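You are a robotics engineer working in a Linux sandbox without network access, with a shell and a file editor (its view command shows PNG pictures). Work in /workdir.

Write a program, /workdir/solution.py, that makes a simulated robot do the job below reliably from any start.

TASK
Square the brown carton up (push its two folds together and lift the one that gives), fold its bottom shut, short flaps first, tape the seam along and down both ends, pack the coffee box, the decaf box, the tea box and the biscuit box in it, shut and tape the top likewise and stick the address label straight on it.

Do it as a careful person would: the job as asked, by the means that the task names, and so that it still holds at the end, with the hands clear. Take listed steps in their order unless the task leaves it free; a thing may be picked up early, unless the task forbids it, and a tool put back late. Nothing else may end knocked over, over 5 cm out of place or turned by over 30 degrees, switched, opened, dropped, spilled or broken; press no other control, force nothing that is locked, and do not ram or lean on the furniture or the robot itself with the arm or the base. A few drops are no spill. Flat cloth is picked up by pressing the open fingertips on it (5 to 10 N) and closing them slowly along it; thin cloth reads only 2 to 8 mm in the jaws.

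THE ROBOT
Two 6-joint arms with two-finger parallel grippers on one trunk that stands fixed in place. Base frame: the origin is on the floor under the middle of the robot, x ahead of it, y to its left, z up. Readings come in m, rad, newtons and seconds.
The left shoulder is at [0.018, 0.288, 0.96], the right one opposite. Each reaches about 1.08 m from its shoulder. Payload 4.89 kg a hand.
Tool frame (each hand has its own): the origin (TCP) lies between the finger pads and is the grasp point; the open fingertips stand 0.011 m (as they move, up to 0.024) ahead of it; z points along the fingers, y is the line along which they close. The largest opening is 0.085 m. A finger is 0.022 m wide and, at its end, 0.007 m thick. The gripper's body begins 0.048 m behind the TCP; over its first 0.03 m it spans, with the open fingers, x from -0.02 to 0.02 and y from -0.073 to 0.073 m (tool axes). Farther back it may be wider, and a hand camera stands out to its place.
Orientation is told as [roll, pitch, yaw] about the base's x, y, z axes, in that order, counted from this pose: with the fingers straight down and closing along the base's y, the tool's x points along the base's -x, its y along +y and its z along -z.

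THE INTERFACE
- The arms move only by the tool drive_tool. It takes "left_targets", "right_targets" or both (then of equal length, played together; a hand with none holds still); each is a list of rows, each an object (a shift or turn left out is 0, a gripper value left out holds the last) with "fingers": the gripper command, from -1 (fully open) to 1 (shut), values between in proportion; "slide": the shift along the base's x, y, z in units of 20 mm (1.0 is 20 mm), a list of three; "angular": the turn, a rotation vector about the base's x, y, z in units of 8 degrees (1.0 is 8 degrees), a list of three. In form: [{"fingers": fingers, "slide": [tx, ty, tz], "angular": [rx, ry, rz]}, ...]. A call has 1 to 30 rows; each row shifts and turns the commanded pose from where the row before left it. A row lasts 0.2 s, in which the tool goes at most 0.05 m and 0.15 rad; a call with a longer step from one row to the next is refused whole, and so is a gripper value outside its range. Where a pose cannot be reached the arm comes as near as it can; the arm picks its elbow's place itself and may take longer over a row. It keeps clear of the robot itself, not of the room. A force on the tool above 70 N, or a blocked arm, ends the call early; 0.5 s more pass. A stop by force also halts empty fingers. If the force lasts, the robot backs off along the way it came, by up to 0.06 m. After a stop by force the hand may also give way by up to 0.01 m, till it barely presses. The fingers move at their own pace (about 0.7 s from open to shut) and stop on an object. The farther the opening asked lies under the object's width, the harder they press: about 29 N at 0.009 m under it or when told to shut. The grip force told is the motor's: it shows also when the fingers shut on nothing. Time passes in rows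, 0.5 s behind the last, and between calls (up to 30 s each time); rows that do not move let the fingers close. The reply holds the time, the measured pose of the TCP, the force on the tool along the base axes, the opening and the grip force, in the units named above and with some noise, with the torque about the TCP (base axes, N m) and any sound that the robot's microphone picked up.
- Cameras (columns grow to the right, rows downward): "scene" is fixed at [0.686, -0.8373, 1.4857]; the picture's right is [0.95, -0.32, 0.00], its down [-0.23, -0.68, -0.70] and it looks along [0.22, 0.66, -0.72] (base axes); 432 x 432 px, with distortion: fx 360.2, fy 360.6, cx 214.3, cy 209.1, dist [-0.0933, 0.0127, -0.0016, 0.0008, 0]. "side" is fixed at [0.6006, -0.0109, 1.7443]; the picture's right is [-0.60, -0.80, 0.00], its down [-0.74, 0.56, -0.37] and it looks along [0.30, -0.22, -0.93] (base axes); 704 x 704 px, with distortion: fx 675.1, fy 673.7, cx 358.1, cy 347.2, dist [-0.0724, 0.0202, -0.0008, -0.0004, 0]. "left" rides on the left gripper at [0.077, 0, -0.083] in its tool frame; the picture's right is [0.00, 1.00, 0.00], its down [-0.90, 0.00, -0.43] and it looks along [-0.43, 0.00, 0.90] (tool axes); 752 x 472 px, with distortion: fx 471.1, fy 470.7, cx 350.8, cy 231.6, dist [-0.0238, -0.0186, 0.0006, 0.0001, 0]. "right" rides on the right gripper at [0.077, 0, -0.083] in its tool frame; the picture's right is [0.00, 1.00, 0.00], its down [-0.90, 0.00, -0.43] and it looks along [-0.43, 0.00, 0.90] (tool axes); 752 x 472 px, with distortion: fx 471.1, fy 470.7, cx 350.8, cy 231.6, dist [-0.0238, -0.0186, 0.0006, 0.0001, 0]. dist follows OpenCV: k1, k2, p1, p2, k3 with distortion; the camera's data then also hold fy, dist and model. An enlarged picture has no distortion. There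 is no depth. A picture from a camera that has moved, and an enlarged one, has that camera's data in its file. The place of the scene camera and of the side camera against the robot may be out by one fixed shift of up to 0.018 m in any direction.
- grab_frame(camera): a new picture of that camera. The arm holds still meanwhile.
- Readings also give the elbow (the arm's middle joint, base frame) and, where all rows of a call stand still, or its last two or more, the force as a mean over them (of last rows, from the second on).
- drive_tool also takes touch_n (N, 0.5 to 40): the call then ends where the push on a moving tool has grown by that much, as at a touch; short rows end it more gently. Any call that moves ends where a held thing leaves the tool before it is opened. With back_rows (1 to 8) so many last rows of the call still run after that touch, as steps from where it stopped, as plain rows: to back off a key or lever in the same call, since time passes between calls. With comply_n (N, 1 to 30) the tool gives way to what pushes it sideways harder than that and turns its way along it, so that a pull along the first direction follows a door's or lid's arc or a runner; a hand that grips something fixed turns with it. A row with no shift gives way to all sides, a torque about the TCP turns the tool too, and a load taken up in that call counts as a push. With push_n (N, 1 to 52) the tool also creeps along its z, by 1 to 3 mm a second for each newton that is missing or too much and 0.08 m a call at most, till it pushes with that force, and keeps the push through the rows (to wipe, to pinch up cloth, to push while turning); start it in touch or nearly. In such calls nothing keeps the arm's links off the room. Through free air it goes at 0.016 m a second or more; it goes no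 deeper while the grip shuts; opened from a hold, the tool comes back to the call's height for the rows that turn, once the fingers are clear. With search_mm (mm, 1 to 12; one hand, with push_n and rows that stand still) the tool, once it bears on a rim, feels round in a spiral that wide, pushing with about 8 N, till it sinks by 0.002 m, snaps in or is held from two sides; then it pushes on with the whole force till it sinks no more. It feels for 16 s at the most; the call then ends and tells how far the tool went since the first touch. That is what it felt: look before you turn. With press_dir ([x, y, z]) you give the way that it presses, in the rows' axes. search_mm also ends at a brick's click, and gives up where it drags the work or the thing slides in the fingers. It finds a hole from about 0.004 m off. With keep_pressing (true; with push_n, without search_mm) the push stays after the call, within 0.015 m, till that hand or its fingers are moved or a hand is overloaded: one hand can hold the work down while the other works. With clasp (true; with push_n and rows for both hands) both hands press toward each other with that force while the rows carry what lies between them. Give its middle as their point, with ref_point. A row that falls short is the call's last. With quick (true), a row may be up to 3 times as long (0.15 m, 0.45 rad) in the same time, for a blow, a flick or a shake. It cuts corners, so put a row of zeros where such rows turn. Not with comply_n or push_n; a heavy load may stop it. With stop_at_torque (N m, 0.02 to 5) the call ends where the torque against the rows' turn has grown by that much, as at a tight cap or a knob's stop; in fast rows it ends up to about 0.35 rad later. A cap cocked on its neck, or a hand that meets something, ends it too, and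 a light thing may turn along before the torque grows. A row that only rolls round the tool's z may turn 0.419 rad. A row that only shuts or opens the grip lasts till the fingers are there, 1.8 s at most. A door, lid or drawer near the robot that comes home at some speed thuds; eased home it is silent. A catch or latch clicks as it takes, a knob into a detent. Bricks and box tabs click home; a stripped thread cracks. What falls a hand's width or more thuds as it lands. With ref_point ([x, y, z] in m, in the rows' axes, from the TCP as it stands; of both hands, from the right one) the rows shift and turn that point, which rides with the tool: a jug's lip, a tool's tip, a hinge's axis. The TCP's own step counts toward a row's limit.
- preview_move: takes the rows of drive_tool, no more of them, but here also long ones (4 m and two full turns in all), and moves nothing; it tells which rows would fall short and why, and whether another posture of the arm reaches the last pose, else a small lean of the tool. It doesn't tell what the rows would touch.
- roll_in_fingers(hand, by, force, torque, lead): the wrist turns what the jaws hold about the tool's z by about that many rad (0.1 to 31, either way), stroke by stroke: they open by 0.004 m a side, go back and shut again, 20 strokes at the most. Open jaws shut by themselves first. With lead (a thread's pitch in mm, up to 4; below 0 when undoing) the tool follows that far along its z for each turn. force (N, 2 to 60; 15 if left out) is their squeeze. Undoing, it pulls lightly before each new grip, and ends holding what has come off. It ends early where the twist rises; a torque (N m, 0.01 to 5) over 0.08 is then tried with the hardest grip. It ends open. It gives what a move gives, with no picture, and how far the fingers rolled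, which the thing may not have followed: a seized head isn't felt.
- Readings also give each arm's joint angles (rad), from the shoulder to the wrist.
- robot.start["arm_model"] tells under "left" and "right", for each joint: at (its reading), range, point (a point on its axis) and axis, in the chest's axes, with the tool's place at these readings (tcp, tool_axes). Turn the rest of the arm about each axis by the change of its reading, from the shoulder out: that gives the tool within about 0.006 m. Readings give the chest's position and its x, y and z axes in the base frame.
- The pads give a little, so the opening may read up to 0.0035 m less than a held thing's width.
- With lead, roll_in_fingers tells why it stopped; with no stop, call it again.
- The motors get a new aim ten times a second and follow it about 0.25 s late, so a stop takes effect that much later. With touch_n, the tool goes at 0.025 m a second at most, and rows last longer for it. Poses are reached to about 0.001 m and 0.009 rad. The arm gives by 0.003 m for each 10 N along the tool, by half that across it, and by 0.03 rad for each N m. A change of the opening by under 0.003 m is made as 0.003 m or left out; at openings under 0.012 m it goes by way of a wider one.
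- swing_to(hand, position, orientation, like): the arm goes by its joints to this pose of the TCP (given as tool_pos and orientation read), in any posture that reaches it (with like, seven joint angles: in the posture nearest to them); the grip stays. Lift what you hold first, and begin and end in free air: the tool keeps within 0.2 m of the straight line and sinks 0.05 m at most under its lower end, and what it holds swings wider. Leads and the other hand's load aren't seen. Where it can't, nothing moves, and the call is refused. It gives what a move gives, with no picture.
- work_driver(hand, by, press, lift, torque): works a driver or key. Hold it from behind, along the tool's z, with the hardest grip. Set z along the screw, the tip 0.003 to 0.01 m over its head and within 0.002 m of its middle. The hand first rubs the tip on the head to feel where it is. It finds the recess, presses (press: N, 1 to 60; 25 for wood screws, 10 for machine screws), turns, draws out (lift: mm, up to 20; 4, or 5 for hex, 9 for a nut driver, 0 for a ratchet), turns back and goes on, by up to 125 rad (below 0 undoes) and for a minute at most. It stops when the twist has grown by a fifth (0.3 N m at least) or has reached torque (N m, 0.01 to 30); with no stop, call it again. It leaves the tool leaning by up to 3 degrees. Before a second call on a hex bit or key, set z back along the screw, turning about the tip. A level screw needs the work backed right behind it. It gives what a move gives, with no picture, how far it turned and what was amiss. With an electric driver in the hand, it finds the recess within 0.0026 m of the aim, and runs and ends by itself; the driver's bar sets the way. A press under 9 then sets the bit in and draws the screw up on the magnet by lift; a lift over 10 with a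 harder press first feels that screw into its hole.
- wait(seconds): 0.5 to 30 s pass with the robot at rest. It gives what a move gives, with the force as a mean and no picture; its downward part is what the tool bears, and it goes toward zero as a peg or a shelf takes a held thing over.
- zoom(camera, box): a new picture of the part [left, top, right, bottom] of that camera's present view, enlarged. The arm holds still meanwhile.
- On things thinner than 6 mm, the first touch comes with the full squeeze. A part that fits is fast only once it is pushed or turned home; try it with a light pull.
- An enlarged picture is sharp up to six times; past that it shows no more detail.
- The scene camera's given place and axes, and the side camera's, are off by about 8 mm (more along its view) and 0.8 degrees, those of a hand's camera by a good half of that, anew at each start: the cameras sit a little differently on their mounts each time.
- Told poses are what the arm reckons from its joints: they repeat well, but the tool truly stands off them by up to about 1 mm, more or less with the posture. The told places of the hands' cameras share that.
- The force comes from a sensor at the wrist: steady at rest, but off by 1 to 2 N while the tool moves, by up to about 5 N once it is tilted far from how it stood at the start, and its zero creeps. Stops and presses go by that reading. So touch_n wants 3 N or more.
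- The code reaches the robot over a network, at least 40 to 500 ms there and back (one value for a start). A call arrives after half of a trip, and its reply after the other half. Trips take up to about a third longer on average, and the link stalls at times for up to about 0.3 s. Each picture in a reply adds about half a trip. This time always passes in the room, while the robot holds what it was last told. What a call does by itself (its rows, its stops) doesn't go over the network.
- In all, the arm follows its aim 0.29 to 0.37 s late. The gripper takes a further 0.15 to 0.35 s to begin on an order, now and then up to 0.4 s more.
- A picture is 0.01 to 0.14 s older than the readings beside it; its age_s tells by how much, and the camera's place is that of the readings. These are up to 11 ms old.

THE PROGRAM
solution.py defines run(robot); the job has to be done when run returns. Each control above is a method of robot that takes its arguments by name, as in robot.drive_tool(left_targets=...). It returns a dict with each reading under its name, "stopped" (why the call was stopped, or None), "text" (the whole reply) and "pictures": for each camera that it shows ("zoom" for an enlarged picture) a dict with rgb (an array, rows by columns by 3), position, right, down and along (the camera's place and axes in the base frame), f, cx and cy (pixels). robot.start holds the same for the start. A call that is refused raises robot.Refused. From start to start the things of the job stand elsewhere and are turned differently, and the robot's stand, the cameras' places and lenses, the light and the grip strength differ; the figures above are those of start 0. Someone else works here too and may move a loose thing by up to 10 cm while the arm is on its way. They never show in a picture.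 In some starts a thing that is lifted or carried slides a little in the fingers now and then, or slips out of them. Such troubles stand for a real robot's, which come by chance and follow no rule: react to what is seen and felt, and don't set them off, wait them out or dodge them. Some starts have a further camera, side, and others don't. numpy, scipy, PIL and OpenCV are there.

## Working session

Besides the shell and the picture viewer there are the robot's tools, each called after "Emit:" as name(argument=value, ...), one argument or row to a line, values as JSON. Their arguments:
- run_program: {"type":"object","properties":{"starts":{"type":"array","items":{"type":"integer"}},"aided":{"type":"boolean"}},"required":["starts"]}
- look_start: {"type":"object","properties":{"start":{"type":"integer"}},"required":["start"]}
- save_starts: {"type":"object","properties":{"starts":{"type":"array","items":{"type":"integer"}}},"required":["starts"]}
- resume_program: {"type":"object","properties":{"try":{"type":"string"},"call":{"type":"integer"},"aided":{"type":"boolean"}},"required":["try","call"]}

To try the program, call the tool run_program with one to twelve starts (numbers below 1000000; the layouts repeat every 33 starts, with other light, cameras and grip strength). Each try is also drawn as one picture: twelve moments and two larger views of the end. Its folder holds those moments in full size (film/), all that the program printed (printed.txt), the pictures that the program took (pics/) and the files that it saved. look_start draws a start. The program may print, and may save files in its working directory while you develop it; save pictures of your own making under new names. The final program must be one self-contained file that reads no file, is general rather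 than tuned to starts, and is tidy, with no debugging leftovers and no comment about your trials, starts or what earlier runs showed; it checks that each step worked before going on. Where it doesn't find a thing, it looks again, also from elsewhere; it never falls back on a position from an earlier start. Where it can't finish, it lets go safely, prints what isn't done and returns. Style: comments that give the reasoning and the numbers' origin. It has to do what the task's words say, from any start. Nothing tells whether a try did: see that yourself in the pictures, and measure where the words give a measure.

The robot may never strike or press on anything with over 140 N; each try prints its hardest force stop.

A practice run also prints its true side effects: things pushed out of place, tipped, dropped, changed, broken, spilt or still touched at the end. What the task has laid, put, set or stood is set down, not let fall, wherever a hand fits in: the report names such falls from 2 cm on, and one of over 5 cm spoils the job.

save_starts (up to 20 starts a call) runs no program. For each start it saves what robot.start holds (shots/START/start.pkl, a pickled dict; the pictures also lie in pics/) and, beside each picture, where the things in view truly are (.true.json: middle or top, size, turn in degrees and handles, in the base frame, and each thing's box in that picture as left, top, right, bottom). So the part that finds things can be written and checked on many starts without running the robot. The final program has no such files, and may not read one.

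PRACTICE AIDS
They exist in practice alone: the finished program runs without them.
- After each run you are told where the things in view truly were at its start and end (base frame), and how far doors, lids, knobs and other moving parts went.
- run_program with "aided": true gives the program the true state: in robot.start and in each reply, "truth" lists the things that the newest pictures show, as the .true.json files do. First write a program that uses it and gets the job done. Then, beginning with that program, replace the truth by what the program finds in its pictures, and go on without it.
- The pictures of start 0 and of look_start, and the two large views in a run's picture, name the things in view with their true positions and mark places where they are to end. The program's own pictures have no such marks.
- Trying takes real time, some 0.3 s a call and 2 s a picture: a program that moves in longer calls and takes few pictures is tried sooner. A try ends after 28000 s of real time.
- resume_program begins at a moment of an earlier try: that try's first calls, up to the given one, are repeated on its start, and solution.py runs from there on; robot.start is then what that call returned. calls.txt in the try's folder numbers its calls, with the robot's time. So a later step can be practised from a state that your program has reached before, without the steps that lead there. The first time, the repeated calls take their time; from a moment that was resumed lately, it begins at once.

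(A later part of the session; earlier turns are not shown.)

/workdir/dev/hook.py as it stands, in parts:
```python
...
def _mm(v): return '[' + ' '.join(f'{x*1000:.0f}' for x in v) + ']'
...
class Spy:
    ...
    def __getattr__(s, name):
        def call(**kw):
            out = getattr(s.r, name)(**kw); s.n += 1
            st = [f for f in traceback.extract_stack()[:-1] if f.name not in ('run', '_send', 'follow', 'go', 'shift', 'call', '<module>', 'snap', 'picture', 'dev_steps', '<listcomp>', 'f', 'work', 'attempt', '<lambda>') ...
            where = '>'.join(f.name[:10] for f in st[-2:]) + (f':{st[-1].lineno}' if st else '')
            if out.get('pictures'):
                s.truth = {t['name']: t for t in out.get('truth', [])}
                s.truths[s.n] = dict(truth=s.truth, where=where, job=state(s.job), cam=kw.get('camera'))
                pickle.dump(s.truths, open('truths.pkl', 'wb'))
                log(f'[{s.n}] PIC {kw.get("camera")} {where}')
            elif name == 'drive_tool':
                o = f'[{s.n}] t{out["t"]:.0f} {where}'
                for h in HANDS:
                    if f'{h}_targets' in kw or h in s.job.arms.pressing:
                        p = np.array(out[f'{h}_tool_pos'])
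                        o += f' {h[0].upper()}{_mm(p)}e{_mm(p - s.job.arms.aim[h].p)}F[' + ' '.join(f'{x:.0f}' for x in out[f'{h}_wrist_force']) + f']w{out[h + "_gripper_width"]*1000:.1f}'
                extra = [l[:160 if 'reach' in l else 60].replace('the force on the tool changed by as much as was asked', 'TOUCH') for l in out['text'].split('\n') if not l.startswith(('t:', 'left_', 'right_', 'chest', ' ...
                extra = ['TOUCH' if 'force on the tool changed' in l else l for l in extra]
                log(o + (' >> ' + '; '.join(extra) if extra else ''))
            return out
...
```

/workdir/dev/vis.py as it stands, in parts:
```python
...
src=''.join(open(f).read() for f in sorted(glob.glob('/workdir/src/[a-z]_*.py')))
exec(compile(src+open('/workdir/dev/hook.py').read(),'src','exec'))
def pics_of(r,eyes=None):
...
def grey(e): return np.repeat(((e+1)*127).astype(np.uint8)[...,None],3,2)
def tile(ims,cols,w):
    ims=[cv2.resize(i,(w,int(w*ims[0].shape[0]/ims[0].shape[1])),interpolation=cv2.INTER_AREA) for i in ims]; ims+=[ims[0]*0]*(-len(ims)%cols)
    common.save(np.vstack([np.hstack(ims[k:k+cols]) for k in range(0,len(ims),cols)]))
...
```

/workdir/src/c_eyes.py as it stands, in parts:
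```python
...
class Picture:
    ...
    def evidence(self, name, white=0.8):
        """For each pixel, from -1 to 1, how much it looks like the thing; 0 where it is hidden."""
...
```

Emit:
run_program(
  starts=[51,10,62,73],
  aided=true,
)

```text
start 51: the program ran to its end; ended at 215 s after 84 calls; force stops 0; side effects: none; picture: runs/041_start51/film.png
truly, at the start (base frame, m): brown carton middle [0.806, -0.14, 0.742], turned -63.0 degrees; coffee box middle [0.598, 0.017, 0.761], turned -45.0 degrees; brown carton inside top [0.766, -0.16, 0.818], turned -63.0 degrees; decaf box middle [0.64, 0.263, 0.761], turned 172.0 degrees; tea box middle [0.698, 0.078, 0.76], turned -82.0 degrees; biscuit box middle [0.807, 0.158, 0.759], turned -82.0 degrees; address label middle [0.918, 0.109, 0.815], turned -92.0 degrees; brown carton back bottom flap middle [0.794, -0.314, 0.751], turned to 0.0 degrees (shut 90.0, open 0.0); brown carton front bottom flap middle [0.726, -0.18, 0.742], turned to 0.1 degrees (shut 90.0, open 0.0); brown carton right bottom flap middle [0.813, -0.344, 0.744], turned to 0.0 degrees (shut 90.0, open 0.0); brown carton left bottom flap middle [0.714, -0.147, 0.748], turned to 0.0 degrees (shut 90.0, open 0.0); brown carton back wall middle [0.873, -0.274, 0.751], turned to 178.0 degrees (shut 90.0, open 0.0); brown carton left wall middle [0.79, -0.109, 0.748], turned to 2.0 degrees (shut 90.0, open 0.0); red tape gun middle [0.756, -0.525, 0.769], turned -16.0 degrees; label feeder middle [0.921, 0.109, 0.777], turned -92.0 degrees; brown carton back top flap middle [0.953, -0.234, 0.751], turned to -0.1 degrees (shut 90.0, open 0.0)
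truly, at the end (base frame, m): brown carton middle [0.626, -0.151, 0.742], turned -73.0 degrees; coffee box middle [0.598, 0.017, 0.761], turned -45.0 degrees; brown carton inside top [0.583, -0.164, 0.818], turned -73.0 degrees; decaf box middle [0.64, 0.263, 0.761], turned 172.0 degrees; tea box middle [0.697, 0.085, 0.76], turned -83.0 degrees; biscuit box middle [0.807, 0.158, 0.759], turned -82.0 degrees; address label middle [0.918, 0.109, 0.815], turned -92.0 degrees; brown carton back bottom flap middle [0.585, -0.32, 0.751], turned to 0.0 degrees (shut 90.0, open 0.0); brown carton right bottom flap middle [0.599, -0.353, 0.744], turned to 0.0 degrees (shut 90.0, open 0.0)
truly, parts that move: brown carton back bottom flap turns from 90 (shut) to 0 (open) degrees: 0 at the start, 0 to 0 on the way, 0 at the end; brown carton front bottom flap turns from 90 (shut) to 0 (open) degrees: 0.1 at the start, 0.1 to 0.1 on the way, 0.1 at the end; brown carton right bottom flap turns from 90 (shut) to 0 (open) degrees: 0 at the start, 0 to 0 on the way, 0 at the end; brown carton left bottom flap turns from 90 (shut) to 0 (open) degrees: 0 at the start, 0 to 0 on the way, 0 at the end; brown carton back wall turns from 90 (shut) to 0 (open) degrees: 178 at the start, 178 to 178 on the way, 178 at the end; brown carton left wall turns from 90 (shut) to 0 (open) degrees: 2 at the start, 2 to 2 on the way, 2 at the end; brown carton back top flap turns from 90 (shut) to 0 (open) degrees: -0.1 at the start, -0.3 to -0.1 on the way, -0.3 at the end; brown carton front top flap turns from 90 (shut) to 0 (open) degrees: 0 at the start, 0 to 0 on the way, 0 at the end
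Could not square the carton: the left hand has lost what it carried.
Could not square the carton: the carton has not opened.
Could not square the carton: the carton has not opened.
Could not square the carton: the carton has not opened.
Not done: square the carton; stand it on its top flaps; shut and tape the bottom; lay it on its side; stand it upright; pack the boxes; shut and tape the top; stick the label on.

start 10: the program ran to its end; ended at 1061 s after 404 calls; force stops 0; side effects: none; picture: runs/041_start10/film.png
truly, at the start (base frame, m): brown carton middle [0.668, -0.135, 0.742], turned -81.0 degrees; coffee box middle [0.874, 0.213, 0.761], turned 178.0 degrees; brown carton inside top [0.623, -0.142, 0.818], turned -81.0 degrees; decaf box middle [0.603, 0.089, 0.761], turned -105.0 degrees; tea box middle [0.734, 0.113, 0.76], turned -42.0 degrees; biscuit box middle [0.618, 0.244, 0.759], turned -51.0 degrees; address label middle [0.91, 0.062, 0.815], turned -69.0 degrees; brown carton back wall middle [0.691, -0.284, 0.751], turned to 178.0 degrees (shut 90.0, open 0.0); brown carton right wall middle [0.696, -0.318, 0.744], turned to 2.0 degrees (shut 90.0, open 0.0); brown carton back bottom flap middle [0.603, -0.297, 0.751], turned to 0.0 degrees (shut 90.0, open 0.0); brown carton right bottom flap middle [0.612, -0.331, 0.744], turned to -0.0 degrees (shut 90.0, open 0.0); brown carton back top flap middle [0.778, -0.27, 0.751], turned to 0.0 degrees (shut 90.0, open 0.0); brown carton front bottom flap middle [0.58, -0.149, 0.742], turned to 0.0 degrees (shut 90.0, open 0.0); brown carton left wall middle [0.662, -0.101, 0.748], turned to 2.0 degrees (shut 90.0, open 0.0); brown carton front top flap middle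 [0.755, -0.122, 0.742], turned to 0.0 degrees (shut 90.0, open 0.0); brown carton left bottom flap middle [0.578, -0.114, 0.748], turned to 0.0 degrees (shut 90.0, open 0.0)
truly, at the end (base frame, m): brown carton middle [0.707, -0.162, 0.792], turned -72.0 degrees; coffee box middle [0.618, -0.142, 0.768], turned -72.0 degrees; brown carton inside top [0.634, -0.185, 0.748], turned -72.0 degrees; decaf box middle [0.649, -0.236, 0.768], turned 108.0 degrees; tea box middle [0.62, -0.142, 0.809], turned 108.0 degrees; biscuit box middle [0.65, -0.234, 0.808], turned -72.0 degrees; address label middle [0.598, -0.201, 0.845], turned -162.0 degrees; brown carton right top flap middle [0.657, -0.257, 0.839], turned to 89.8 degrees (shut 90.0, open 0.0); brown carton back top flap middle [0.598, -0.199, 0.843], turned to 90.1 degrees (shut 90.0, open 0.0); brown carton back wall middle [0.562, -0.211, 0.792], turned to 90.9 degrees (shut 90.0, open 0.0); brown carton right wall middle [0.669, -0.293, 0.792], turned to 89.1 degrees (shut 90.0, open 0.0); brown carton front top flap middle [0.671, -0.174, 0.843], turned to 90.1 degrees (shut 90.0, open 0.0)
truly, parts that move: brown carton back wall turns from 90 (shut) to 0 (open) degrees: 178 at the start, 86.6 to 178 on the way, 90.9 at the end; brown carton right wall turns from 90 (shut) to 0 (open) degrees: 2 at the start, 2 to 93.4 on the way, 89.1 at the end; brown carton back bottom flap turns from 90 (shut) to 0 (open) degrees: 0 at the start, -0.5 to 90.3 on the way, 90 at the end; brown carton right bottom flap turns from 90 (shut) to 0 (open) degrees: -0 at the start, -0 to 126.1 on the way, 89.7 at the end; brown carton back top flap turns from 90 (shut) to 0 (open) degrees: 0 at the start, 0 to 90.3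 on the way, 90.1 at the end; brown carton front bottom flap turns from 90 (shut) to 0 (open) degrees: 0 at the start, -0.1 to 90.3 on the way, 90 at the end; brown carton left wall turns from 90 (shut) to 0 (open) degrees: 2 at the start, 2 to 93.4 on the way, 89.1 at the end; brown carton front top flap turns from 90 (shut) to 0 (open) degrees: 0 at the start, -0.4 to 90.3 on the way, 90.1 at the end
Could not shut and tape the bottom: the right hand has lost what it carried.
The carton is packed, taped and labelled.

start 62: the program ran to its end; ended at 452 s after 174 calls; force stops 0; side effects: parcel biscuits on the floor; parcel biscuits was dropped, not set down; picture: runs/041_start62/film.png
truly, at the start (base frame, m): brown carton middle [0.841, -0.305, 0.742], turned -94.0 degrees; coffee box middle [0.86, 0.052, 0.761], turned -15.0 degrees; brown carton inside top [0.797, -0.302, 0.818], turned -94.0 degrees; decaf box middle [0.75, 0.17, 0.761], turned -130.0 degrees; tea box middle [0.874, -0.061, 0.76], turned -58.0 degrees; biscuit box middle [0.763, -0.086, 0.759], turned -59.0 degrees; address label middle [1.04, 0.055, 0.815], turned -69.0 degrees; brown carton back bottom flap middle [0.743, -0.448, 0.751], turned to 0.0 degrees (shut 90.0, open 0.0); brown carton back wall middle [0.831, -0.455, 0.751], turned to 178.0 degrees (shut 90.0, open 0.0); brown carton front bottom flap middle [0.753, -0.299, 0.742], turned to 0.0 degrees (shut 90.0, open 0.0); brown carton left bottom flap middle [0.759, -0.264, 0.748], turned to 0.0 degrees (shut 90.0, open 0.0); brown carton left wall middle [0.844, -0.27, 0.748], turned to 2.0 degrees (shut 90.0, open 0.0); brown carton back top flap middle [0.92, -0.461, 0.751], turned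 to 0.0 degrees (shut 90.0, open 0.0); brown carton front top flap middle [0.93, -0.311, 0.742], turned to 0.0 degrees (shut 90.0, open 0.0)
truly, at the end (base frame, m): brown carton middle [0.711, -0.1, 0.866], turned -70.0 degrees; coffee box middle [0.92, 0.187, 0.761], turned 0.0 degrees; brown carton inside top [0.783, -0.074, 0.911], turned -70.0 degrees; decaf box middle [0.753, -0.623, 0.761], turned 180.0 degrees; tea box middle [0.86, -0.626, 0.76], turned 90.0 degrees; biscuit box middle [0.576, 0.468, 0.019], turned 0.0 degrees; address label middle [1.04, 0.055, 0.815], turned -69.0 degrees; brown carton front bottom flap middle [0.711, -0.1, 0.955], turned to 0.0 degrees (shut 90.0, open 0.0)
truly, parts that move: brown carton back bottom flap turns from 90 (shut) to 0 (open) degrees: 0 at the start, -0.6 to 84.9 on the way, 45.3 at the end; brown carton back wall turns from 90 (shut) to 0 (open) degrees: 178 at the start, 86.4 to 178 on the way, 95.3 at the end; brown carton front bottom flap turns from 90 (shut) to 0 (open) degrees: 0 at the start, 0 to 0 on the way, 0 at the end; brown carton left bottom flap turns from 90 (shut) to 0 (open) degrees: 0 at the start, 0 to 0 on the way, 0 at the end; brown carton left wall turns from 90 (shut) to 0 (open) degrees: 2 at the start, 2 to 93.6 on the way, 84.7 at the end; brown carton back top flap turns from 90 (shut) to 0 (open) degrees: 0 at the start, -0.1 to 3.1 on the way, 1.3 at the end; brown carton front top flap turns from 90 (shut) to 0 (open) degrees: 0 at the start, -0.5 to 1.9 on the way, 1 at the end; brown carton left top flap turns from 90 (shut) to 0 (open) degrees: 0 at the start, 0 to 0 on the way, 0 at the end
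Could not square the carton: no room for the biscuit box.
Could not let go: no room for the biscuit box.
Could not square the carton: the left hand has lost what it carried.
Could not shut and tape the bottom: the carton does not look as it should.
Could not shut and tape the bottom: the carton does not look as it should.
Could not shut and tape the bottom: the carton does not look as it should.
Could not shut and tape the bottom: the carton does not look as it should.
Not done: shut and tape the bottom; lay it on its side; stand it upright; pack the boxes; shut and tape the top; stick the label on.

start 73: the program ran to its end; ended at 807 s after 295 calls; force stops 0; side effects: none; picture: runs/041_start73/film.png
truly, at the start (base frame, m): brown carton middle [0.696, -0.295, 0.742], turned -66.0 degrees; coffee box middle [0.679, -0.086, 0.761], turned 7.0 degrees; brown carton inside top [0.655, -0.314, 0.818], turned -66.0 degrees; decaf box middle [0.811, -0.072, 0.761], turned 90.0 degrees; tea box middle [0.934, -0.209, 0.76], turned 4.0 degrees; biscuit box middle [0.766, 0.088, 0.759], turned -71.0 degrees; address label middle [0.925, -0.034, 0.815], turned -92.0 degrees; brown carton front bottom flap middle [0.615, -0.332, 0.742], turned to 0.0 degrees (shut 90.0, open 0.0); label feeder middle [0.928, -0.034, 0.777], turned -92.0 degrees; brown carton left bottom flap middle [0.604, -0.298, 0.748], turned to 0.0 degrees (shut 90.0, open 0.0); brown carton back bottom flap middle [0.677, -0.469, 0.751], turned to 0.0 degrees (shut 90.0, open 0.0); brown carton left top flap middle [0.759, -0.228, 0.748], turned to 0.0 degrees (shut 90.0, open 0.0); brown carton left wall middle [0.681, -0.263, 0.748], turned to 2.0 degrees (shut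 90.0, open 0.0); brown carton back wall middle [0.758, -0.432, 0.751], turned to 178.0 degrees (shut 90.0, open 0.0); brown carton front top flap middle [0.777, -0.259, 0.742], turned to 0.0 degrees (shut 90.0, open 0.0)
truly, at the end (base frame, m): brown carton middle [0.611, -0.176, 0.866], turned -69.0 degrees; coffee box middle [0.668, 0.09, 0.761], turned 0.0 degrees; brown carton inside top [0.683, -0.149, 0.911], turned -69.0 degrees; decaf box middle [0.669, 0.089, 0.803], turned 180.0 degrees; tea box middle [0.934, -0.209, 0.76], turned 4.0 degrees; biscuit box middle [0.766, 0.088, 0.759], turned -71.0 degrees; address label middle [0.925, -0.034, 0.815], turned -92.0 degrees; brown carton front bottom flap middle [0.64, -0.165, 0.94], turned to 52.7 degrees (shut 90.0, open 0.0); brown carton right bottom flap middle [0.71, -0.218, 0.915], turned to 87.6 degrees (shut 90.0, open 0.0); brown carton right wall middle [0.723, -0.254, 0.866], turned to 89.4 degrees (shut 90.0, open 0.0); brown carton back bottom flap middle [0.727, -0.133, 0.94], turned to 52.7 degrees (shut 90.0, open 0.0); brown carton left bottom flap middle [0.657, -0.081, 0.915], turned to 87.5 degrees (shut 90.0, open 0.0)
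truly, parts that move: brown carton front bottom flap turns from 90 (shut) to 0 (open) degrees: 0 at the start, 0 to 90.3 on the way, 52.7 at the end; brown carton left bottom flap turns from 90 (shut) to 0 (open) degrees: 0 at the start, 0 to 126.2 on the way, 87.5 at the end; brown carton back bottom flap turns from 90 (shut) to 0 (open) degrees: 0 at the start, -0.3 to 90.3 on the way, 52.7 at the end; brown carton left top flap turns from 90 (shut) to 0 (open) degrees: 0 at the start, 0 to 0 on the way, -0 at the end; brown carton left wall turns from 90 (shut) to 0 (open) degrees: 2 at the start, 2 to 93.7 on the way, 89.4 at the end; brown carton back wall turns from 90 (shut) to 0 (open) degrees: 178 at the start, 86.3 to 178 on the way, 90.6 at the end; brown carton front top flap turns from 90 (shut) to 0 (open) degrees: 0 at the start, -0.4 to 1.5 on the way, 0.7 at the end; brown carton back top flap turns from 90 (shut) to 0 (open) degrees: 0 at the start, 0 to 2.3 on the way, 2 at the end
Could not square the carton: the right hand has lost what it carried.
Could not shut and tape the bottom: the tape does not run from end to end.
Could not shut and tape the bottom: the right hand finds nothing to press on.
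Could not shut and tape the bottom: the tape does not run from end to end.
Could not shut and tape the bottom: the right hand has lost what it carried.
Not done: shut and tape the bottom; lay it on its side; stand it upright; pack the boxes; shut and tape the top; stick the label on.
```

```bash
cd /workdir; for r in 51 10 62 73; do echo "## $r"; grep -B3 -E "^!!!.*lost" runs/041_start$r/log.txt | cut -c1-190; done; grep -E "^===" runs/041_start10/log.txt
```

```text
## 51
[25] t74 move_box>take_box:984 L[696 91 779]e[-0 -0 -45]F[0 0 0]w72.4
[26] t76 take_box>grip:329 L[696 91 779]e[-0 -0 0]F[0 0 1]w51.3
[27] t78 move_box>take_box:991 L[696 91 838]e[-1 -0 60]F[-0 0 -0]w47.5 >> stopped in row 5 (left hand): the held thing left the tool; 
!!! Could not square the carton: the left hand has lost what it carried. square:1195>bring_flat:1116>clear:1059>move_box:1020>take_box:991>shift:326>go:323>follow:306>_send:399
## 10
[138] t345 seal>lay_tape:1429 L[688 -76 971]e[0 0 40]F[0 0 0]w0.0
[139] t352 put_gun_ba>travel:853 R[793 -471 898]e[162 -302 -288]F[1 -0 -4]w22.0
[140] t354 put_gun_ba>travel:853 R[770 -524 861]e[-23 -52 -38]F[2 0 -0]w0.0 >> heard: thud; stopped in row 6 (right hand): the held thing left the tool;
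!!! Could not shut and tape the bottom: the right hand has lost what it carried. <lambda>:1556>seal:1444>put_gun_back:1365>travel:853>follow:306>_send:399
## 62
[67] PIC right see_carton>look:877
   carton (0.835 -0.383 -3.2) -> (0.836 -0.380 -3.5) flat [90.  0.  0.  0.] err 0,-1,0.5 0.98 kbf=0 ktf=0 kw=178 fbf=0 ftf=0 lbf=0 ltf=0 lw=2 rbf=-0 rtf=-0 rw=2
[68] t195 bring_flat>travel:853 L[839 -212 821]e[139 -10 -270]F[-2 1 0]w0.0
!!! Could not square the carton: the left hand has lost what it carried. square:1195>bring_flat:1129>travel:853>follow:306>_send:399
## 73
[23] t70 take_box>grip:329 R[666 -88 780]e[-0 -0 0]F[0 0 1]w55.3
[24] t71 move_box>take_box:991 R[666 -89 840]e[0 -1 60]F[-0 0 0]w55.3
[25] t74 park_box>travel:853 R[658 90 830]e[-8 178 -10]F[-0 0 1]w52.0 >> stopped in row 9 (right hand): the held thing left the tool;
!!! Could not square the carton: the right hand has lost what it carried. square:1195>bring_flat:1116>clear:1059>move_box:1021>park_box:1028>travel:853>follow:306>_send:399
--
[288] t781 hold_seam>bear:346 L[652 -69 938]e[1 -0 8]F[-2 -1 22]w66.0
[289] t788 lay_tape>travel:853 L[652 -69 938]e[1 0 11]F[-2 -2 22]w66.0 R[799 -524 921]e[29 165 79]F[1 -1 -6]w22.0
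[290] t790 lay_tape>travel:853 L[652 -68 941]e[1 0 14]F[-3 1 7]w64.0 R[808 -475 960]e[8 49 38]F[1 -1 -3]w0.0 >> stopped in row 7 (right hand): the held thing left the tool;
!!! Could not shut and tape the bottom: the right hand has lost what it carried. <lambda>:1556>seal:1443>lay_tape:1400>travel:853>follow:306>_send:399
=== step 0 find the things at call 0 cpu 1 real 0
=== step 1 square the carton at call 17 cpu 6 real 49
=== step 2 stand it on its top flaps at call 50 cpu 7 real 151
=== step 3 shut and tape the bottom at call 64 cpu 8 real 194
=== step 4 lay it on its side at call 201 cpu 12 real 695
=== step 5 stand it upright at call 215 cpu 12 real 740
=== step 6 pack the boxes at call 229 cpu 13 real 783
=== step 7 shut and tape the top at call 288 cpu 16 real 966
=== step 8 stick the label on at call 369 cpu 18 real 1314
=== finished at call 404 real 1457
```

```bash
cd /workdir && python3 - <<'E'
p='dev/hook.py'; s=open(p).read()
s=s.replace("""                        p = np.array(out[f'{h}_tool_pos'])
                        o += f' {h[0].upper()}{_mm(p)}e{_mm(p - s.job.arms.aim[h].p)}F['""","""                        p = np.array(out[f'{h}_tool_pos']); aim = s.job.arms.aim[h].p + 0.02 * sum((np.array(r['slide']) for r in kw.get(f'{h}_targets', [])), np.zeros(3))
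                        o += f' {h[0].upper()}{_mm(p)}e{_mm(p - aim)}F['""")
open(p,'w').write(s)
E
sed -n '/^=== step 1/,$p' runs/041_start51/log.txt | sed -E 's/e\[[^]]*\]//g; s/ kbf.*//' | cut -c1-150 | head -62
```

```text
=== step 1 square the carton at call 21 cpu 9 real 64
[22] t69 take_box>travel:853 L[697 91 928]F[0 -0 0]w85.1
[23] PIC left move_box>take_box:978
   find tea (0.699 0.079 -82.0) err 1,1,0.0 [1.   0.78]
[24] t71 take_box>travel:853 L[696 91 824]F[-0 0 0]w72.4
[25] t74 move_box>take_box:984 L[696 91 779]F[0 0 0]w72.4
[26] t76 take_box>grip:329 L[696 91 779]F[0 0 1]w51.3
[27] t78 move_box>take_box:991 L[696 91 838]F[-0 0 -0]w47.5 >> stopped in row 5 (left hand): the held thing left the tool; 
!!! Could not square the carton: the left hand has lost what it carried. square:1195>bring_flat:1116>clear:1059>move_box:1020>take_box:991>shift:326>g
[28] t81 let_go:1569 L[696 91 983]F[0 1 -1]w47.5
[29] t84 let_go>rest:858 L[480 420 1150]F[0 0 0]w47.5
[30] t87 let_go>rest:858 R[480 -420 1150]F[0 -0 -0]w85.1
[31] t92 look>travel:853 L[745 -66 1081]F[1 0 0]w85.1
[32] PIC left see_carton>look:877
[33] t95 look>travel:853 R[746 -350 1081]F[-1 0 -0]w85.1
[34] PIC right see_carton>look:877
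   carton (0.842 -0.208 27.8) -> (0.842 -0.207 27.8) flat [90.  0.  0.  0.] err 1,-0,0.8 0.96
[35] t98 bring_flat>travel:853 L[767 -62 823]F[0 0 -0]w0.0
[36] t101 bring_flat>travel:853 R[916 -352 823]F[-1 0 -0]w0.0
[37] t105 bring_flat>feel:334 L[767 -62 773]F[0 0 2]w0.0 >> TOUCH
[38] t108 bring_flat>feel:334 R[916 -352 778]F[-0 0 2]w0.0 >> stopped in row 14 (right hand): the force on the tool change
[39] t110 square>bring_flat:1135 L[767 -62 772]F[-0 3 9]w0.0 R[916 -352 777]F[-1 2 11]w0.0
[40] t116 square>bring_flat:1136 L[633 -64 772]F[4 -0 10]w0.0 R[737 -374 777]F[4 2 12]w0.0
[41] t119 square>bring_flat:1136 L[600 -66 772]F[3 -1 9]w0.0 R[693 -379 777]F[4 0 11]w0.0
[42] t120 square>bring_flat:1137 L[598 -65 828]F[1 0 0]w0.0 R[690 -378 832]F[-1 -0 0]w0.0
[43] t123 look>travel:853 L[547 -79 1081]F[0 -0 -0]w85.1
[44] PIC left see_carton>look:877
[45] t126 look>travel:853 R[546 -365 1081]F[-1 -0 -0]w85.1
[46] PIC right see_carton>look:877
   carton (0.644 -0.222 17.0) -> (0.648 -0.223 18.0) flat [90.  0.  0.  0.] err 1,-0,1.0 0.97
[47] t129 open_flat>travel:853 L[586 -26 832]F[0 -0 0]w50.4
[48] t132 open_flat>travel:853 R[712 -421 833]F[-0 0 1]w50.4
[49] t135 open_flat>feel:334 L[585 -26 804]F[0 -0 1]w50.4 >> TOUCH
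[50] t136 square>open_flat:1164 L[585 -26 864]F[0 0 -0]w50.4 R[712 -421 893]F[-1 -1 1]w50.4
[51] t139 look>travel:853 L[551 -81 1135]F[1 0 -0]w85.1
[52] PIC left see_carton>look:877
[53] t142 look>travel:853 R[551 -365 1134]F[-1 -1 0]w85.1
[54] PIC right see_carton>look:877
   carton (0.648 -0.223 18.0) -> (0.648 -0.223 18.0) flat [90.  0.  0.  0.] err 1,-1,1.0 0.98
!!! Could not square the carton: the carton has not opened. square:1198
[55] t147 let_go>rest:858 L[480 420 1150]F[0 0 -0]w85.1
[56] t150 let_go>rest:858 R[480 -420 1150]F[1 -0 -0]w85.1
[57] t155 look>travel:853 L[551 -81 1081]F[0 0 0]w85.1
[58] PIC left see_carton>look:877
[59] t158 look>travel:853 R[552 -365 1082]F[-1 -1 -0]w85.1
[60] PIC right see_carton>look:877
   carton (0.648 -0.223 18.0) -> (0.648 -0.223 17.8) flat [90.  0.  0.  0.] err 1,-1,0.8 0.97
[61] t161 open_flat>travel:853 L[586 -27 832]F[0 0 1]w50.4
[62] t164 open_flat>travel:853 R[712 -422 833]F[-1 -0 0]w50.4
[63] t167 open_flat>feel:334 L[585 -27 804]F[0 -0 2]w50.4 >> TOUCH
[64] t168 square>open_flat:1164 L[586 -27 864]F[1 0 -0]w50.4 R[712 -422 893]F[-0 -1 -1]w50.4
[65] t171 look>travel:853 L[551 -80 1134]F[0 -0 0]w85.1
[66] PIC left see_carton>look:877
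[67] t175 look>travel:853 R[551 -365 1134]F[-1 -1 0]w85.1
[68] PIC right see_carton>look:877
   carton (0.648 -0.223 17.8) -> (0.648 -0.224 17.9) flat [90.  0.  0.  0.] err 1,-1,0.9 0.98
!!! Could not square the carton: the carton has not opened. square:1198
[69] t179 let_go>rest:858 L[480 420 1149]F[-0 0 0]w85.1
[70] t182 let_go>rest:858 R[480 -420 1150]F[-0 -0 -0]w85.1
[71] t187 look>travel:853 L[551 -82 1082]F[1 0 1]w85.1
[72] PIC left see_carton>look:877
[73] t190 look>travel:853 R[551 -366 1081]F[-1 -0 -0]w85.1
```

View /workdir/runs/041_start51/film.png

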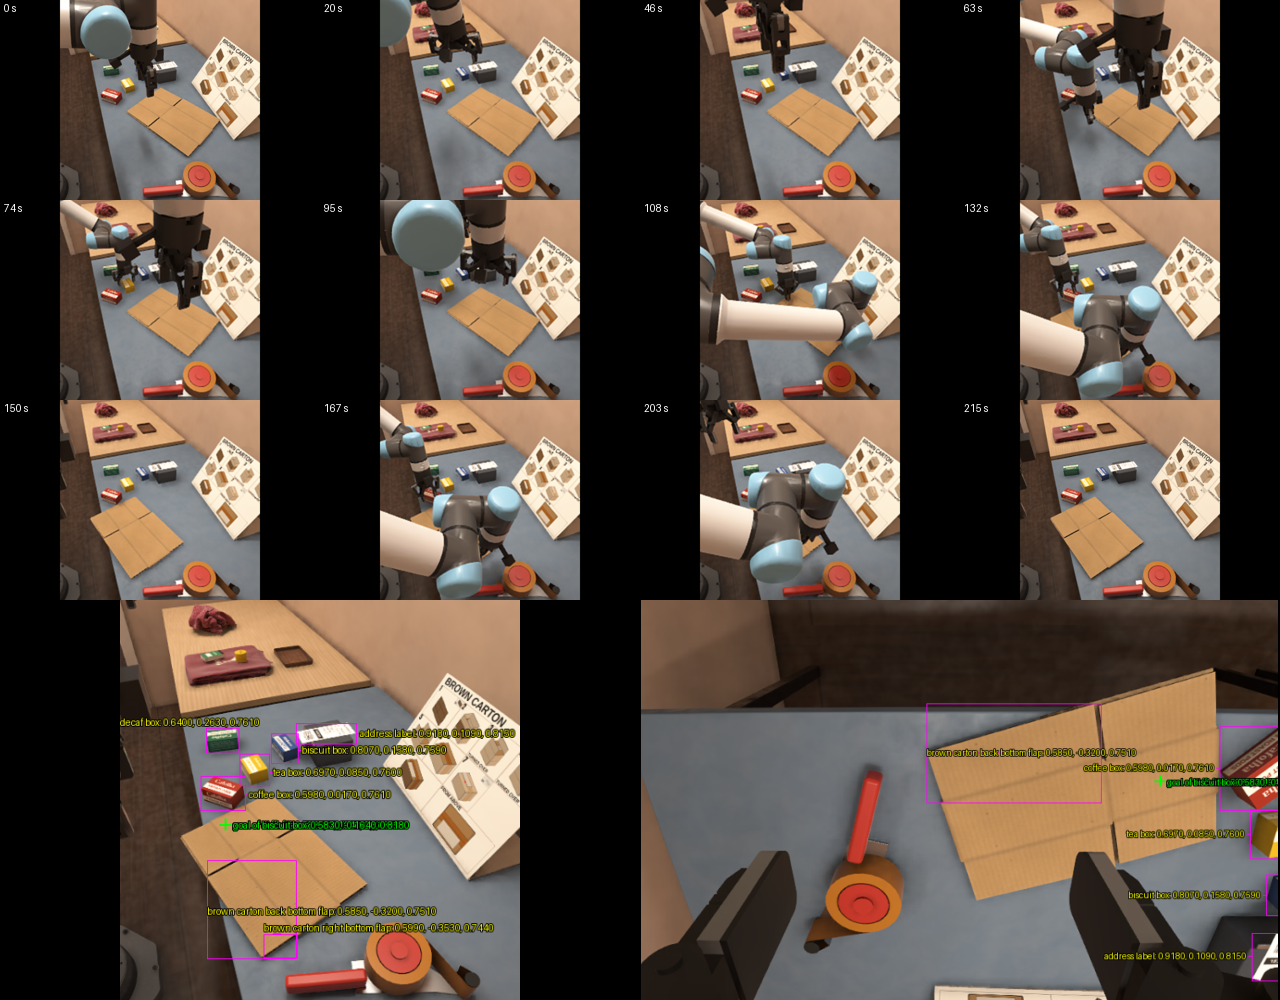

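```bash
cd /workdir && for r in 51 10 62 73; do echo "## $r"; sed -n '1,/^=== step 1/p' runs/041_start$r/log.txt | grep -E "find|calib|bench|feel" | cut -c1-120; done
```

```text
## 51
=== step 0 find the things at call 0 cpu 1 real 0
   calibrate 1217 {'left': ('[-1 -3 -7]', array([ 0.1 , -0.05, -0.18])), 'right': ('[3 3 -4]', array([-0.65, -0.33, -0.2
   bench ((0.532 0.000 0.0), array([ 0.   , -0.828, -0.04 ]), array([0.8  , 0.468, 0.   ]))
   find flat (0.842 -0.208 27.8) err 2,-1,0.8 [1.46 0.96]
   find gun (0.671 -0.519 345.0) err 2,-1,1.0 [1.22 0.97]
   find label (0.919 0.111 -1.9) err 1,2,0.1 [1.32 0.86]
   find coffee None None [1.01 0.46]
   find decaf (0.639 0.265 -8.0) err -1,2,0.0 [1.06 0.93]
   find tea (0.699 0.079 -82.8) err 1,1,-0.8 [1.24 0.83]
   find biscuit (0.808 0.159 -80.9) err 1,1,1.1 [0.95 0.69]
   bench ((0.532 0.000 0.0), array([ 0.   , -0.828, -0.04 ]), array([0.8  , 0.468, 0.   ]))
   find flat (0.842 -0.208 27.8) err 2,-1,0.8 [1.46 0.96]
   find gun (0.671 -0.519 344.8) err 2,-1,0.8 [1.32 0.97]
   find label (0.919 0.111 -1.8) err 1,2,0.2 [1.31 0.86]
   find coffee (0.806 -0.536 -95.0) err 208,-553,-50.0 [0.98 0.58]
   find decaf (0.639 0.265 -8.0) err -1,2,0.0 [1.07 0.9 ]
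   find tea (0.699 0.079 -82.6) err 1,1,-0.6 [1.23 0.83]
   find biscuit (0.809 0.160 -83.2) err 2,2,-1.2 [0.96 0.69]
[20] t61 survey>feel:334 L[638 -243 764]e[1 0 -60]F[-0 0 1]w0.0 >> TOUCH
## 10
=== step 0 find the things at call 0 cpu 1 real 0
   calibrate 962 {'left': ('[4 -2 5]', array([ 0.16,  0.18, -0.19])), 'right': ('[-2 1 12]', array([-0.2 ,  0.05,  0.61]
   bench ((0.536 0.000 0.0), array([ 0.   , -0.828, -0.04 ]), array([0.8  , 0.416, 0.   ]))
   find flat (0.680 -0.212 9.1) err 0,-3,0.1 [1.58 0.97]
   find gun (0.713 -0.547 350.0) ? [1.07 0.95]
   find label (0.910 0.061 21.1) err -0,-1,0.1 [1.36 0.84]
   find coffee (0.874 0.213 -1.8) err 0,-0,0.2 [1.01 0.94]
   find decaf (0.604 0.090 75.2) err 1,1,0.2 [0.9  0.83]
   find tea (0.736 0.114 -41.9) err 2,1,0.1 [1.21 0.77]
   find biscuit (0.622 0.246 -52.0) err 4,2,-1.0 [0.94 0.65]
[16] t48 survey>feel:334 L[716 207 764]e[0 0 -60]F[0 0 1]w0.0 >> TOUCH
## 62
=== step 0 find the things at call 0 cpu 1 real 0
   calibrate 951 {'left': ('[2 2 -2]', array([0.07, 0.41, 0.13])), 'right': ('[-0 4 -4]', array([ 0.45, -0.29, -0.2 ]))}
   bench ((0.680 0.000 0.0), array([ 0.   , -0.892, -0.04 ]), array([0.8  , 0.316, 0.   ]))
   find flat (0.835 -0.383 -3.0) err -1,-4,1.0 [0.93 0.62]
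   find gun None None [0.54 0.48]
   find label (1.040 0.054 21.1) err -0,-1,0.1 [1.3 0.8]
   find coffee (0.860 0.052 -14.9) err -0,0,0.1 [1.04 0.91]
   find decaf (0.751 0.169 49.9) err 1,-1,-0.1 [1.12 0.86]
   find tea (0.875 -0.061 -54.5) err 1,0,3.5 [1.01 0.76]
   find biscuit (0.764 -0.087 -58.9) err 1,-1,0.1 [1.05 0.74]
   bench ((0.680 0.000 0.0), array([ 0.   , -0.892, -0.04 ]), array([0.8  , 0.316, 0.   ]))
   find flat (0.835 -0.383 -3.2) err -0,-3,0.8 [0.82 0.56]
   find gun (0.884 -0.701 18.2) ? [0.55 0.96]
   find label (1.039 0.054 21.6) err -1,-1,0.6 [1.29 0.8 ]
   find coffee (0.860 0.052 -14.6) err -0,-0,0.4 [1.06 0.91]
   find decaf (0.750 0.169 50.4) err 0,-1,0.4 [1.15 0.86]
   find tea (0.875 -0.061 -55.0) err 1,0,3.0 [0.97 0.77]
   find biscuit (0.764 -0.087 -58.8) err 1,-1,0.2 [1.03 0.74]
[20] t59 survey>feel:334 L[755 8 764]e[0 0 -60]F[-0 0 1]w0.0 >> TOUCH
## 73
=== step 0 find the things at call 0 cpu 0 real 0
   calibrate 766 {'left': ('[-2 2 -8]', array([ 0.14,  0.37, -0.44])), 'right': ('[-0 3 -1]', array([-0.3 ,  0.6 , -0.19
   bench ((0.580 0.000 0.0), array([ 0.  , -0.84, -0.04]), array([0.8  , 0.316, 0.   ]))
   find flat (0.727 -0.366 25.0) err 0,-2,1.0 [1.11 0.78]
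   find gun (0.730 -0.688 21.1) ? [0.91 0.95]
   find label (0.926 -0.035 -2.8) err 1,-1,-0.8 [1.24 0.81]
   find coffee (0.678 -0.086 7.0) err -1,-0,0.0 [1.02 0.91]
   find decaf (0.812 -0.072 89.9) err 1,0,-0.1 [0.91 0.93]
   find tea (0.937 -0.209 4.0) err 3,-0,0.0 [0.96 0.83]
   find biscuit (0.768 0.088 -70.1) err 2,0,0.9 [0.95 0.69]
[16] t51 survey>feel:334 L[700 -1 764]e[0 -1 -60]F[-1 1 2]w0.0 >> TOUCH
```

```bash
cd /workdir && python3 - <<'E'
import sys; sys.path.insert(0,'dev')
from vis import *
ims=[]
for r,name,ks in (('041_start51','coffee',(4,5)),('041_start62','flat',(3,4,5)),('041_start73','flat',(5,))):
    P=list(pics_of(r).values())
    for k in ks: ims+=[P[k].rgb,grey(P[k].evidence(name))]
tile(ims,4,376)
E
```

```text
(no output)
```

View /workdir/m.png

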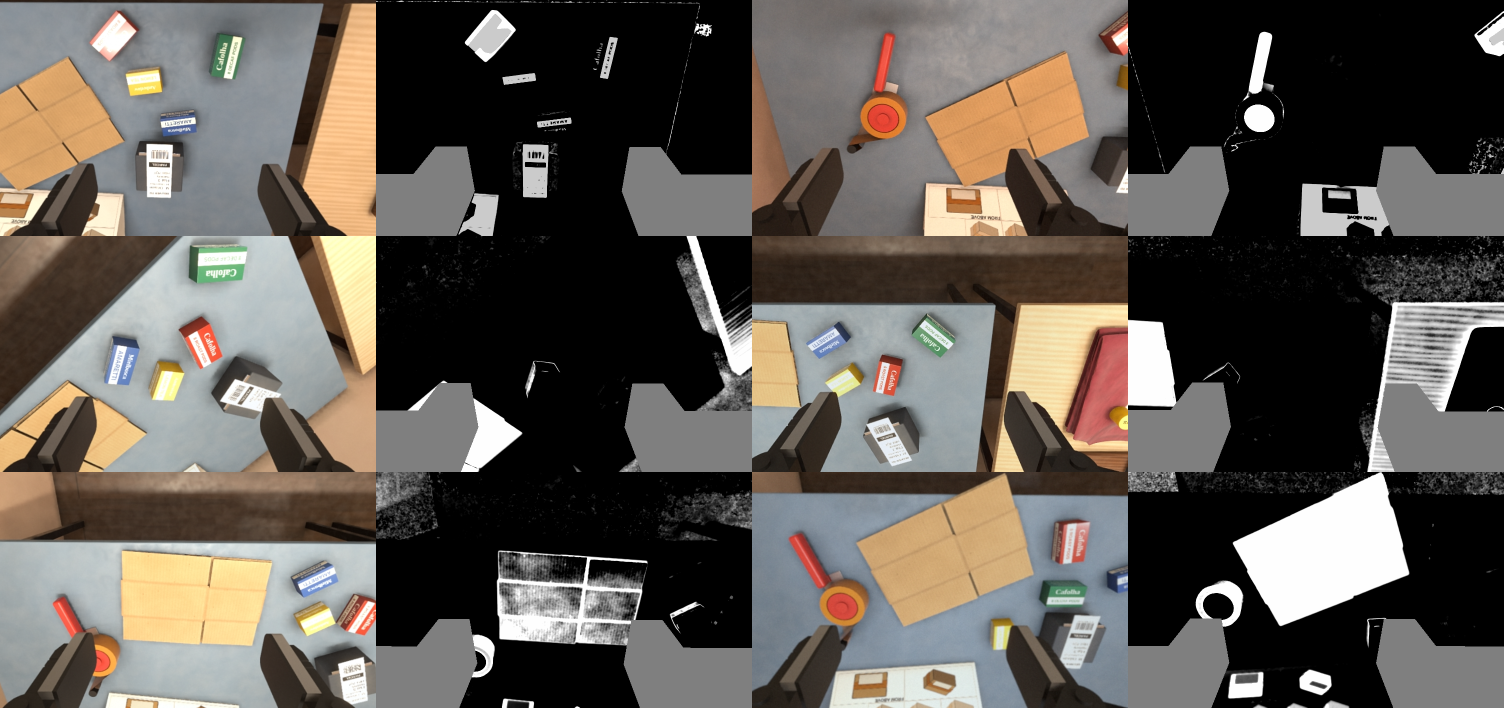

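```bash
cd /workdir && sed -n '/^=== step 2/,$p' runs/041_start62/log.txt | grep -E "carton|fold|!!!" | sed -E 's/e\[[^]]*\]//g' | cut -c1-170 | grep -v look | head -24; echo; sed -n '/^=== step 3/,$p' runs/041_start73/log.txt | grep -E "carton |lay_tape|press|taped|!!!|find" | grep -v look | sed -E 's/e\[[^]]*\]//g; s/ L\[[^R]*R/ R/; s/lay_tape>//; s/ kbf.*//' | cut -c1-150 | head -64
```

```text
   carton (0.779 -0.095 14.6) -> (0.779 -0.096 14.1) tube [60.  0.  0.  0.] err -1,-1,-0.9 0.76 kbf=0 ktf=0 kw=120 lbf=0 ltf=0 lw=60 rbf=-0 rtf=-0 rw=60
   carton (0.770 -0.070 17.0) -> (0.771 -0.071 18.5) inverted [74.  0. 29.  0.] err 0,1,0.5 0.78 kbf=-1 ktf=-0 kw=104 fbf=0 ftf=2 lbf=0 ltf=0 lw=76 rbf=1 rtf=-0 rw=76
   carton (0.771 -0.071 18.5) -> (0.771 -0.071 18.5) inverted [75.  0. 59.  0.] err 0,1,0.5 0.78 kbf=-1 kw=104 fbf=0 lbf=0 ltf=0 lw=76 rbf=1 rtf=-0 rw=76
[126] t345 fold_long_>travel:853 R[852 -76 1047]F[-0 -1 1]w0.0
[127] t348 fold_long_>feel:334 R[854 -75 1017]F[-0 -0 1]w0.0 >> stopped in row 10 (right hand): the force on the tool change
[128] t355 fold>fold_long_:1297 R[792 -96 955]F[-2 -0 6]w0.0
[129] t356 fold>fold_long_:1297 R[794 -96 949]F[-1 -0 5]w0.0
[130] t359 seal>fold:1320 R[826 -85 1046]F[-0 -0 0]w0.0
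   carton (0.771 -0.071 18.5) -> None 0.5 kbf=45 ktf=1 kw=95 fbf=0 ftf=1 lbf=0 ltf=0 lw=85 rbf=-2 rtf=-0 rw=85
   carton (0.771 -0.071 18.5) -> None 0.47 kbf=45 ktf=1 kw=95 fbf=0 ftf=1 lbf=0 ltf=0 lw=85 rbf=-2 rtf=-0 rw=85
   carton (0.771 -0.071 18.5) -> None 0.51 kbf=45 kw=95 fbf=0 ftf=1 lbf=0 ltf=0 lw=85 rbf=-2 rw=85
   carton (0.771 -0.071 18.5) -> None 0.48 kbf=45 kw=95 fbf=0 ftf=1 lbf=0 ltf=0 lw=85 rbf=-2 rtf=-0 rw=85
   carton (0.771 -0.071 18.5) -> None 0.5 kbf=45 kw=95 fbf=0 ftf=1 lbf=0 ltf=0 lw=85 rbf=-2 rw=85
   carton (0.771 -0.071 18.5) -> None 0.48 kbf=45 kw=95 fbf=0 ftf=1 lbf=0 ltf=0 lw=85 rbf=-2 rtf=-0 rw=85
   carton (0.771 -0.071 18.5) -> None 0.51 kbf=45 kw=95 fbf=0 ftf=1 lbf=0 ltf=0 lw=85 rbf=-2 rw=85
   carton (0.771 -0.071 18.5) -> None 0.48 kbf=45 kw=95 fbf=0 ftf=1 lbf=0 ltf=0 lw=85 rbf=-2 rtf=-0 rw=85
!!! Not done: shut and tape the bottom; lay it on its side; stand it upright; pack the boxes; shut and tape the top; stick the label on. 

   carton (0.669 -0.181 18.4) -> (0.669 -0.181 18.4) inverted [77.  0.  6. -0.] err 0,-1,0.4 0.82
[113] t310 travel>_press_aga:362 R[708 -168 926]F[-0 0 3]w85.3
[116] t315 feel>_press_aga:362 R[708 -168 925]F[-2 2 4]w85.3
   carton (0.669 -0.181 18.4) -> (0.682 -0.170 20.4) inverted [86. 88. 86. 45.] err -0,2,0.4 0.72
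   find gun (0.730 -0.689 21.0) err 1,-2,1.0 [1.48 0.96]
[141] t389 travel:853 R[793 -523 926]F[1 -0 -5]w22.0
[142] t395 travel:853 R[737 -327 1066]F[1 -3 -8]w22.0
[143] t397 drive:1393 R[724 -294 1066]F[0 -3 -8]w22.0
[144] t399 press>bear:346 R[717 -274 1066]F[2 -7 -8]w22.0
[145] t401 press>bear:346 R[717 -273 1066]F[2 -7 -8]w22.0
[146] t402 press>bear:346 R[716 -272 1066]F[2 -8 -8]w22.0
[147] t405 drive:1393 R[695 -215 1116]F[0 -2 -7]w22.0
[148] t407 press>bear:346 R[692 -208 1116]F[0 -3 -6]w22.0
[149] t408 press>bear:346 R[692 -208 1115]F[-0 -2 1]w22.0
[150] t410 drive:1393 R[676 -167 1114]F[-0 -3 0]w22.0
[151] t412 seal>lay_tape:1414 R[677 -167 1115]F[-0 -2 -5]w22.0 >> stopped in row 4 (left hand): the held thing left the tool; 
[152] t413 _press_aga:362 R[677 -167 1114]F[1 -3 1]w22.0
[153] t414 seal>lay_tape:1414 R[677 -167 1114]F[1 -3 1]w22.0
[154] t417 travel:853 R[676 -167 1115]F[1 -3 -6]w22.0 >> stopped in row 8 (left hand): the held thing left the tool; 
[155] t418 travel>_press_aga:362 R[677 -166 1114]F[1 -4 1]w22.0
[156] t422 travel:853 R[677 -166 1114]F[0 -3 1]w22.0
[157] t425 bear:346 R[676 -166 1114]F[1 -3 1]w22.0
[158] t426 drive:1393 R[676 -166 1114]F[1 -3 1]w22.0
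[159] t428 press>bear:346 R[676 -166 1114]F[1 -3 1]w22.0
[160] t431 drive:1393 R[648 -92 1114]F[0 -4 -0]w22.0
[161] t432 press>bear:346 R[648 -92 1114]F[0 -4 -0]w22.0
[162] t435 drive:1393 R[621 -17 1115]F[1 -4 -1]w22.0
[163] t437 press>bear:346 R[621 -17 1115]F[1 -4 -1]w22.0
[164] t444 drive:1393 R[573 113 1001]F[1 -3 -8]w22.0
[165] t445 press>bear:346 R[576 104 1003]F[0 -2 -9]w22.0
[166] t447 press>bear:346 R[577 102 1003]F[-1 1 -8]w22.0
[167] t449 press>bear:346 R[577 102 1003]F[-1 3 -8]w22.0
[168] t451 drive:1393 R[577 101 962]F[-1 1 -8]w22.0
[169] t458 drive:1393 R[669 -147 1182]F[0 -2 -9]w22.0
[170] t459 drive:1393 R[674 -161 1184]F[0 -2 -9]w22.0
[171] t461 seal>lay_tape:1429 L[728 -63 970]F[-0 -1 -1]w0.0
   carton (0.682 -0.170 20.4) -> (0.680 -0.163 18.4) inverted [81. 90. 88. 92.] err -4,8,-0.6 0.69
   taped False [ 0.12  0.11  0.13  0.21  0.1   0.05  0.03  0.   -0.04 -0.06 -0.07  0.    0.01  0.  ]
!!! Could not shut and tape the bottom: the tape does not run from end to end. <lambda>:1556>seal:1446
   carton (0.682 -0.170 20.4) -> (0.684 -0.170 20.0) inverted [91. 90. 56. 92.] err 0,1,1.0 0.82
   find gun (0.722 -0.708 16.9) err 1,-2,0.9 [1.5  0.97]
[199] t542 travel:853 R[791 -530 928]F[2 -2 -6]w22.0
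[200] t548 travel:853 R[736 -327 1066]F[1 -3 -9]w22.0
[201] t550 drive:1393 R[724 -293 1066]F[1 -2 -8]w22.0
[202] t552 press>bear:346 R[717 -272 1066]F[1 -2 -8]w22.0
[203] t554 press>bear:346 R[714 -266 1066]F[0 -3 -9]w22.0
[204] t555 press>bear:346 R[713 -261 1066]F[1 -4 -8]w22.0
[205] t557 press>bear:346 R[710 -256 1066]F[1 -2 -9]w22.0
[206] t559 press>bear:346 R[708 -250 1067]F[0 -2 -8]w22.0
!!! Could not shut and tape the bottom: the right hand finds nothing to press on. <lambda>:1556>seal:1443>lay_tape:1402>press:1398>bear:352
   carton (0.684 -0.170 20.0) -> (0.681 -0.159 20.5) inverted [91. 90. 92. 90.] err -1,1,0.5 0.71
   find gun (0.729 -0.690 21.0) err 1,-0,0.0 [1.46 0.96]
[231] t633 travel:853 R[792 -518 926]F[1 -1 -5]w22.0
[232] t639 travel:853 R[734 -315 1067]F[1 -3 -8]w22.0
[233] t641 drive:1393 R[722 -283 1067]F[0 -2 -8]w22.0
[234] t643 press>bear:346 R[715 -263 1067]F[1 -7 -8]w22.0
[235] t645 press>bear:346 R[714 -261 1067]F[2 -7 -8]w22.0
[236] t646 press>bear:346 R[714 -260 1067]F[2 -7 -8]w22.0
[237] t649 drive:1393 R[692 -203 1118]F[1 -3 -8]w22.0
[238] t651 press>bear:346 R[690 -197 1117]F[0 -3 -7]w22.0
[239] t652 press>bear:346 R[690 -196 1116]F[-0 -2 0]w22.0
[240] t654 drive:1393 R[675 -156 1115]F[1 -4 -1]w22.0
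[241] t656 seal>lay_tape:1414 R[675 -156 1116]F[0 -3 -6]w22.0 >> stopped in row 4 (left hand): the held thing left the tool; 
[242] t657 _press_aga:362 R[676 -155 1115]F[0 -3 4]w22.0
```

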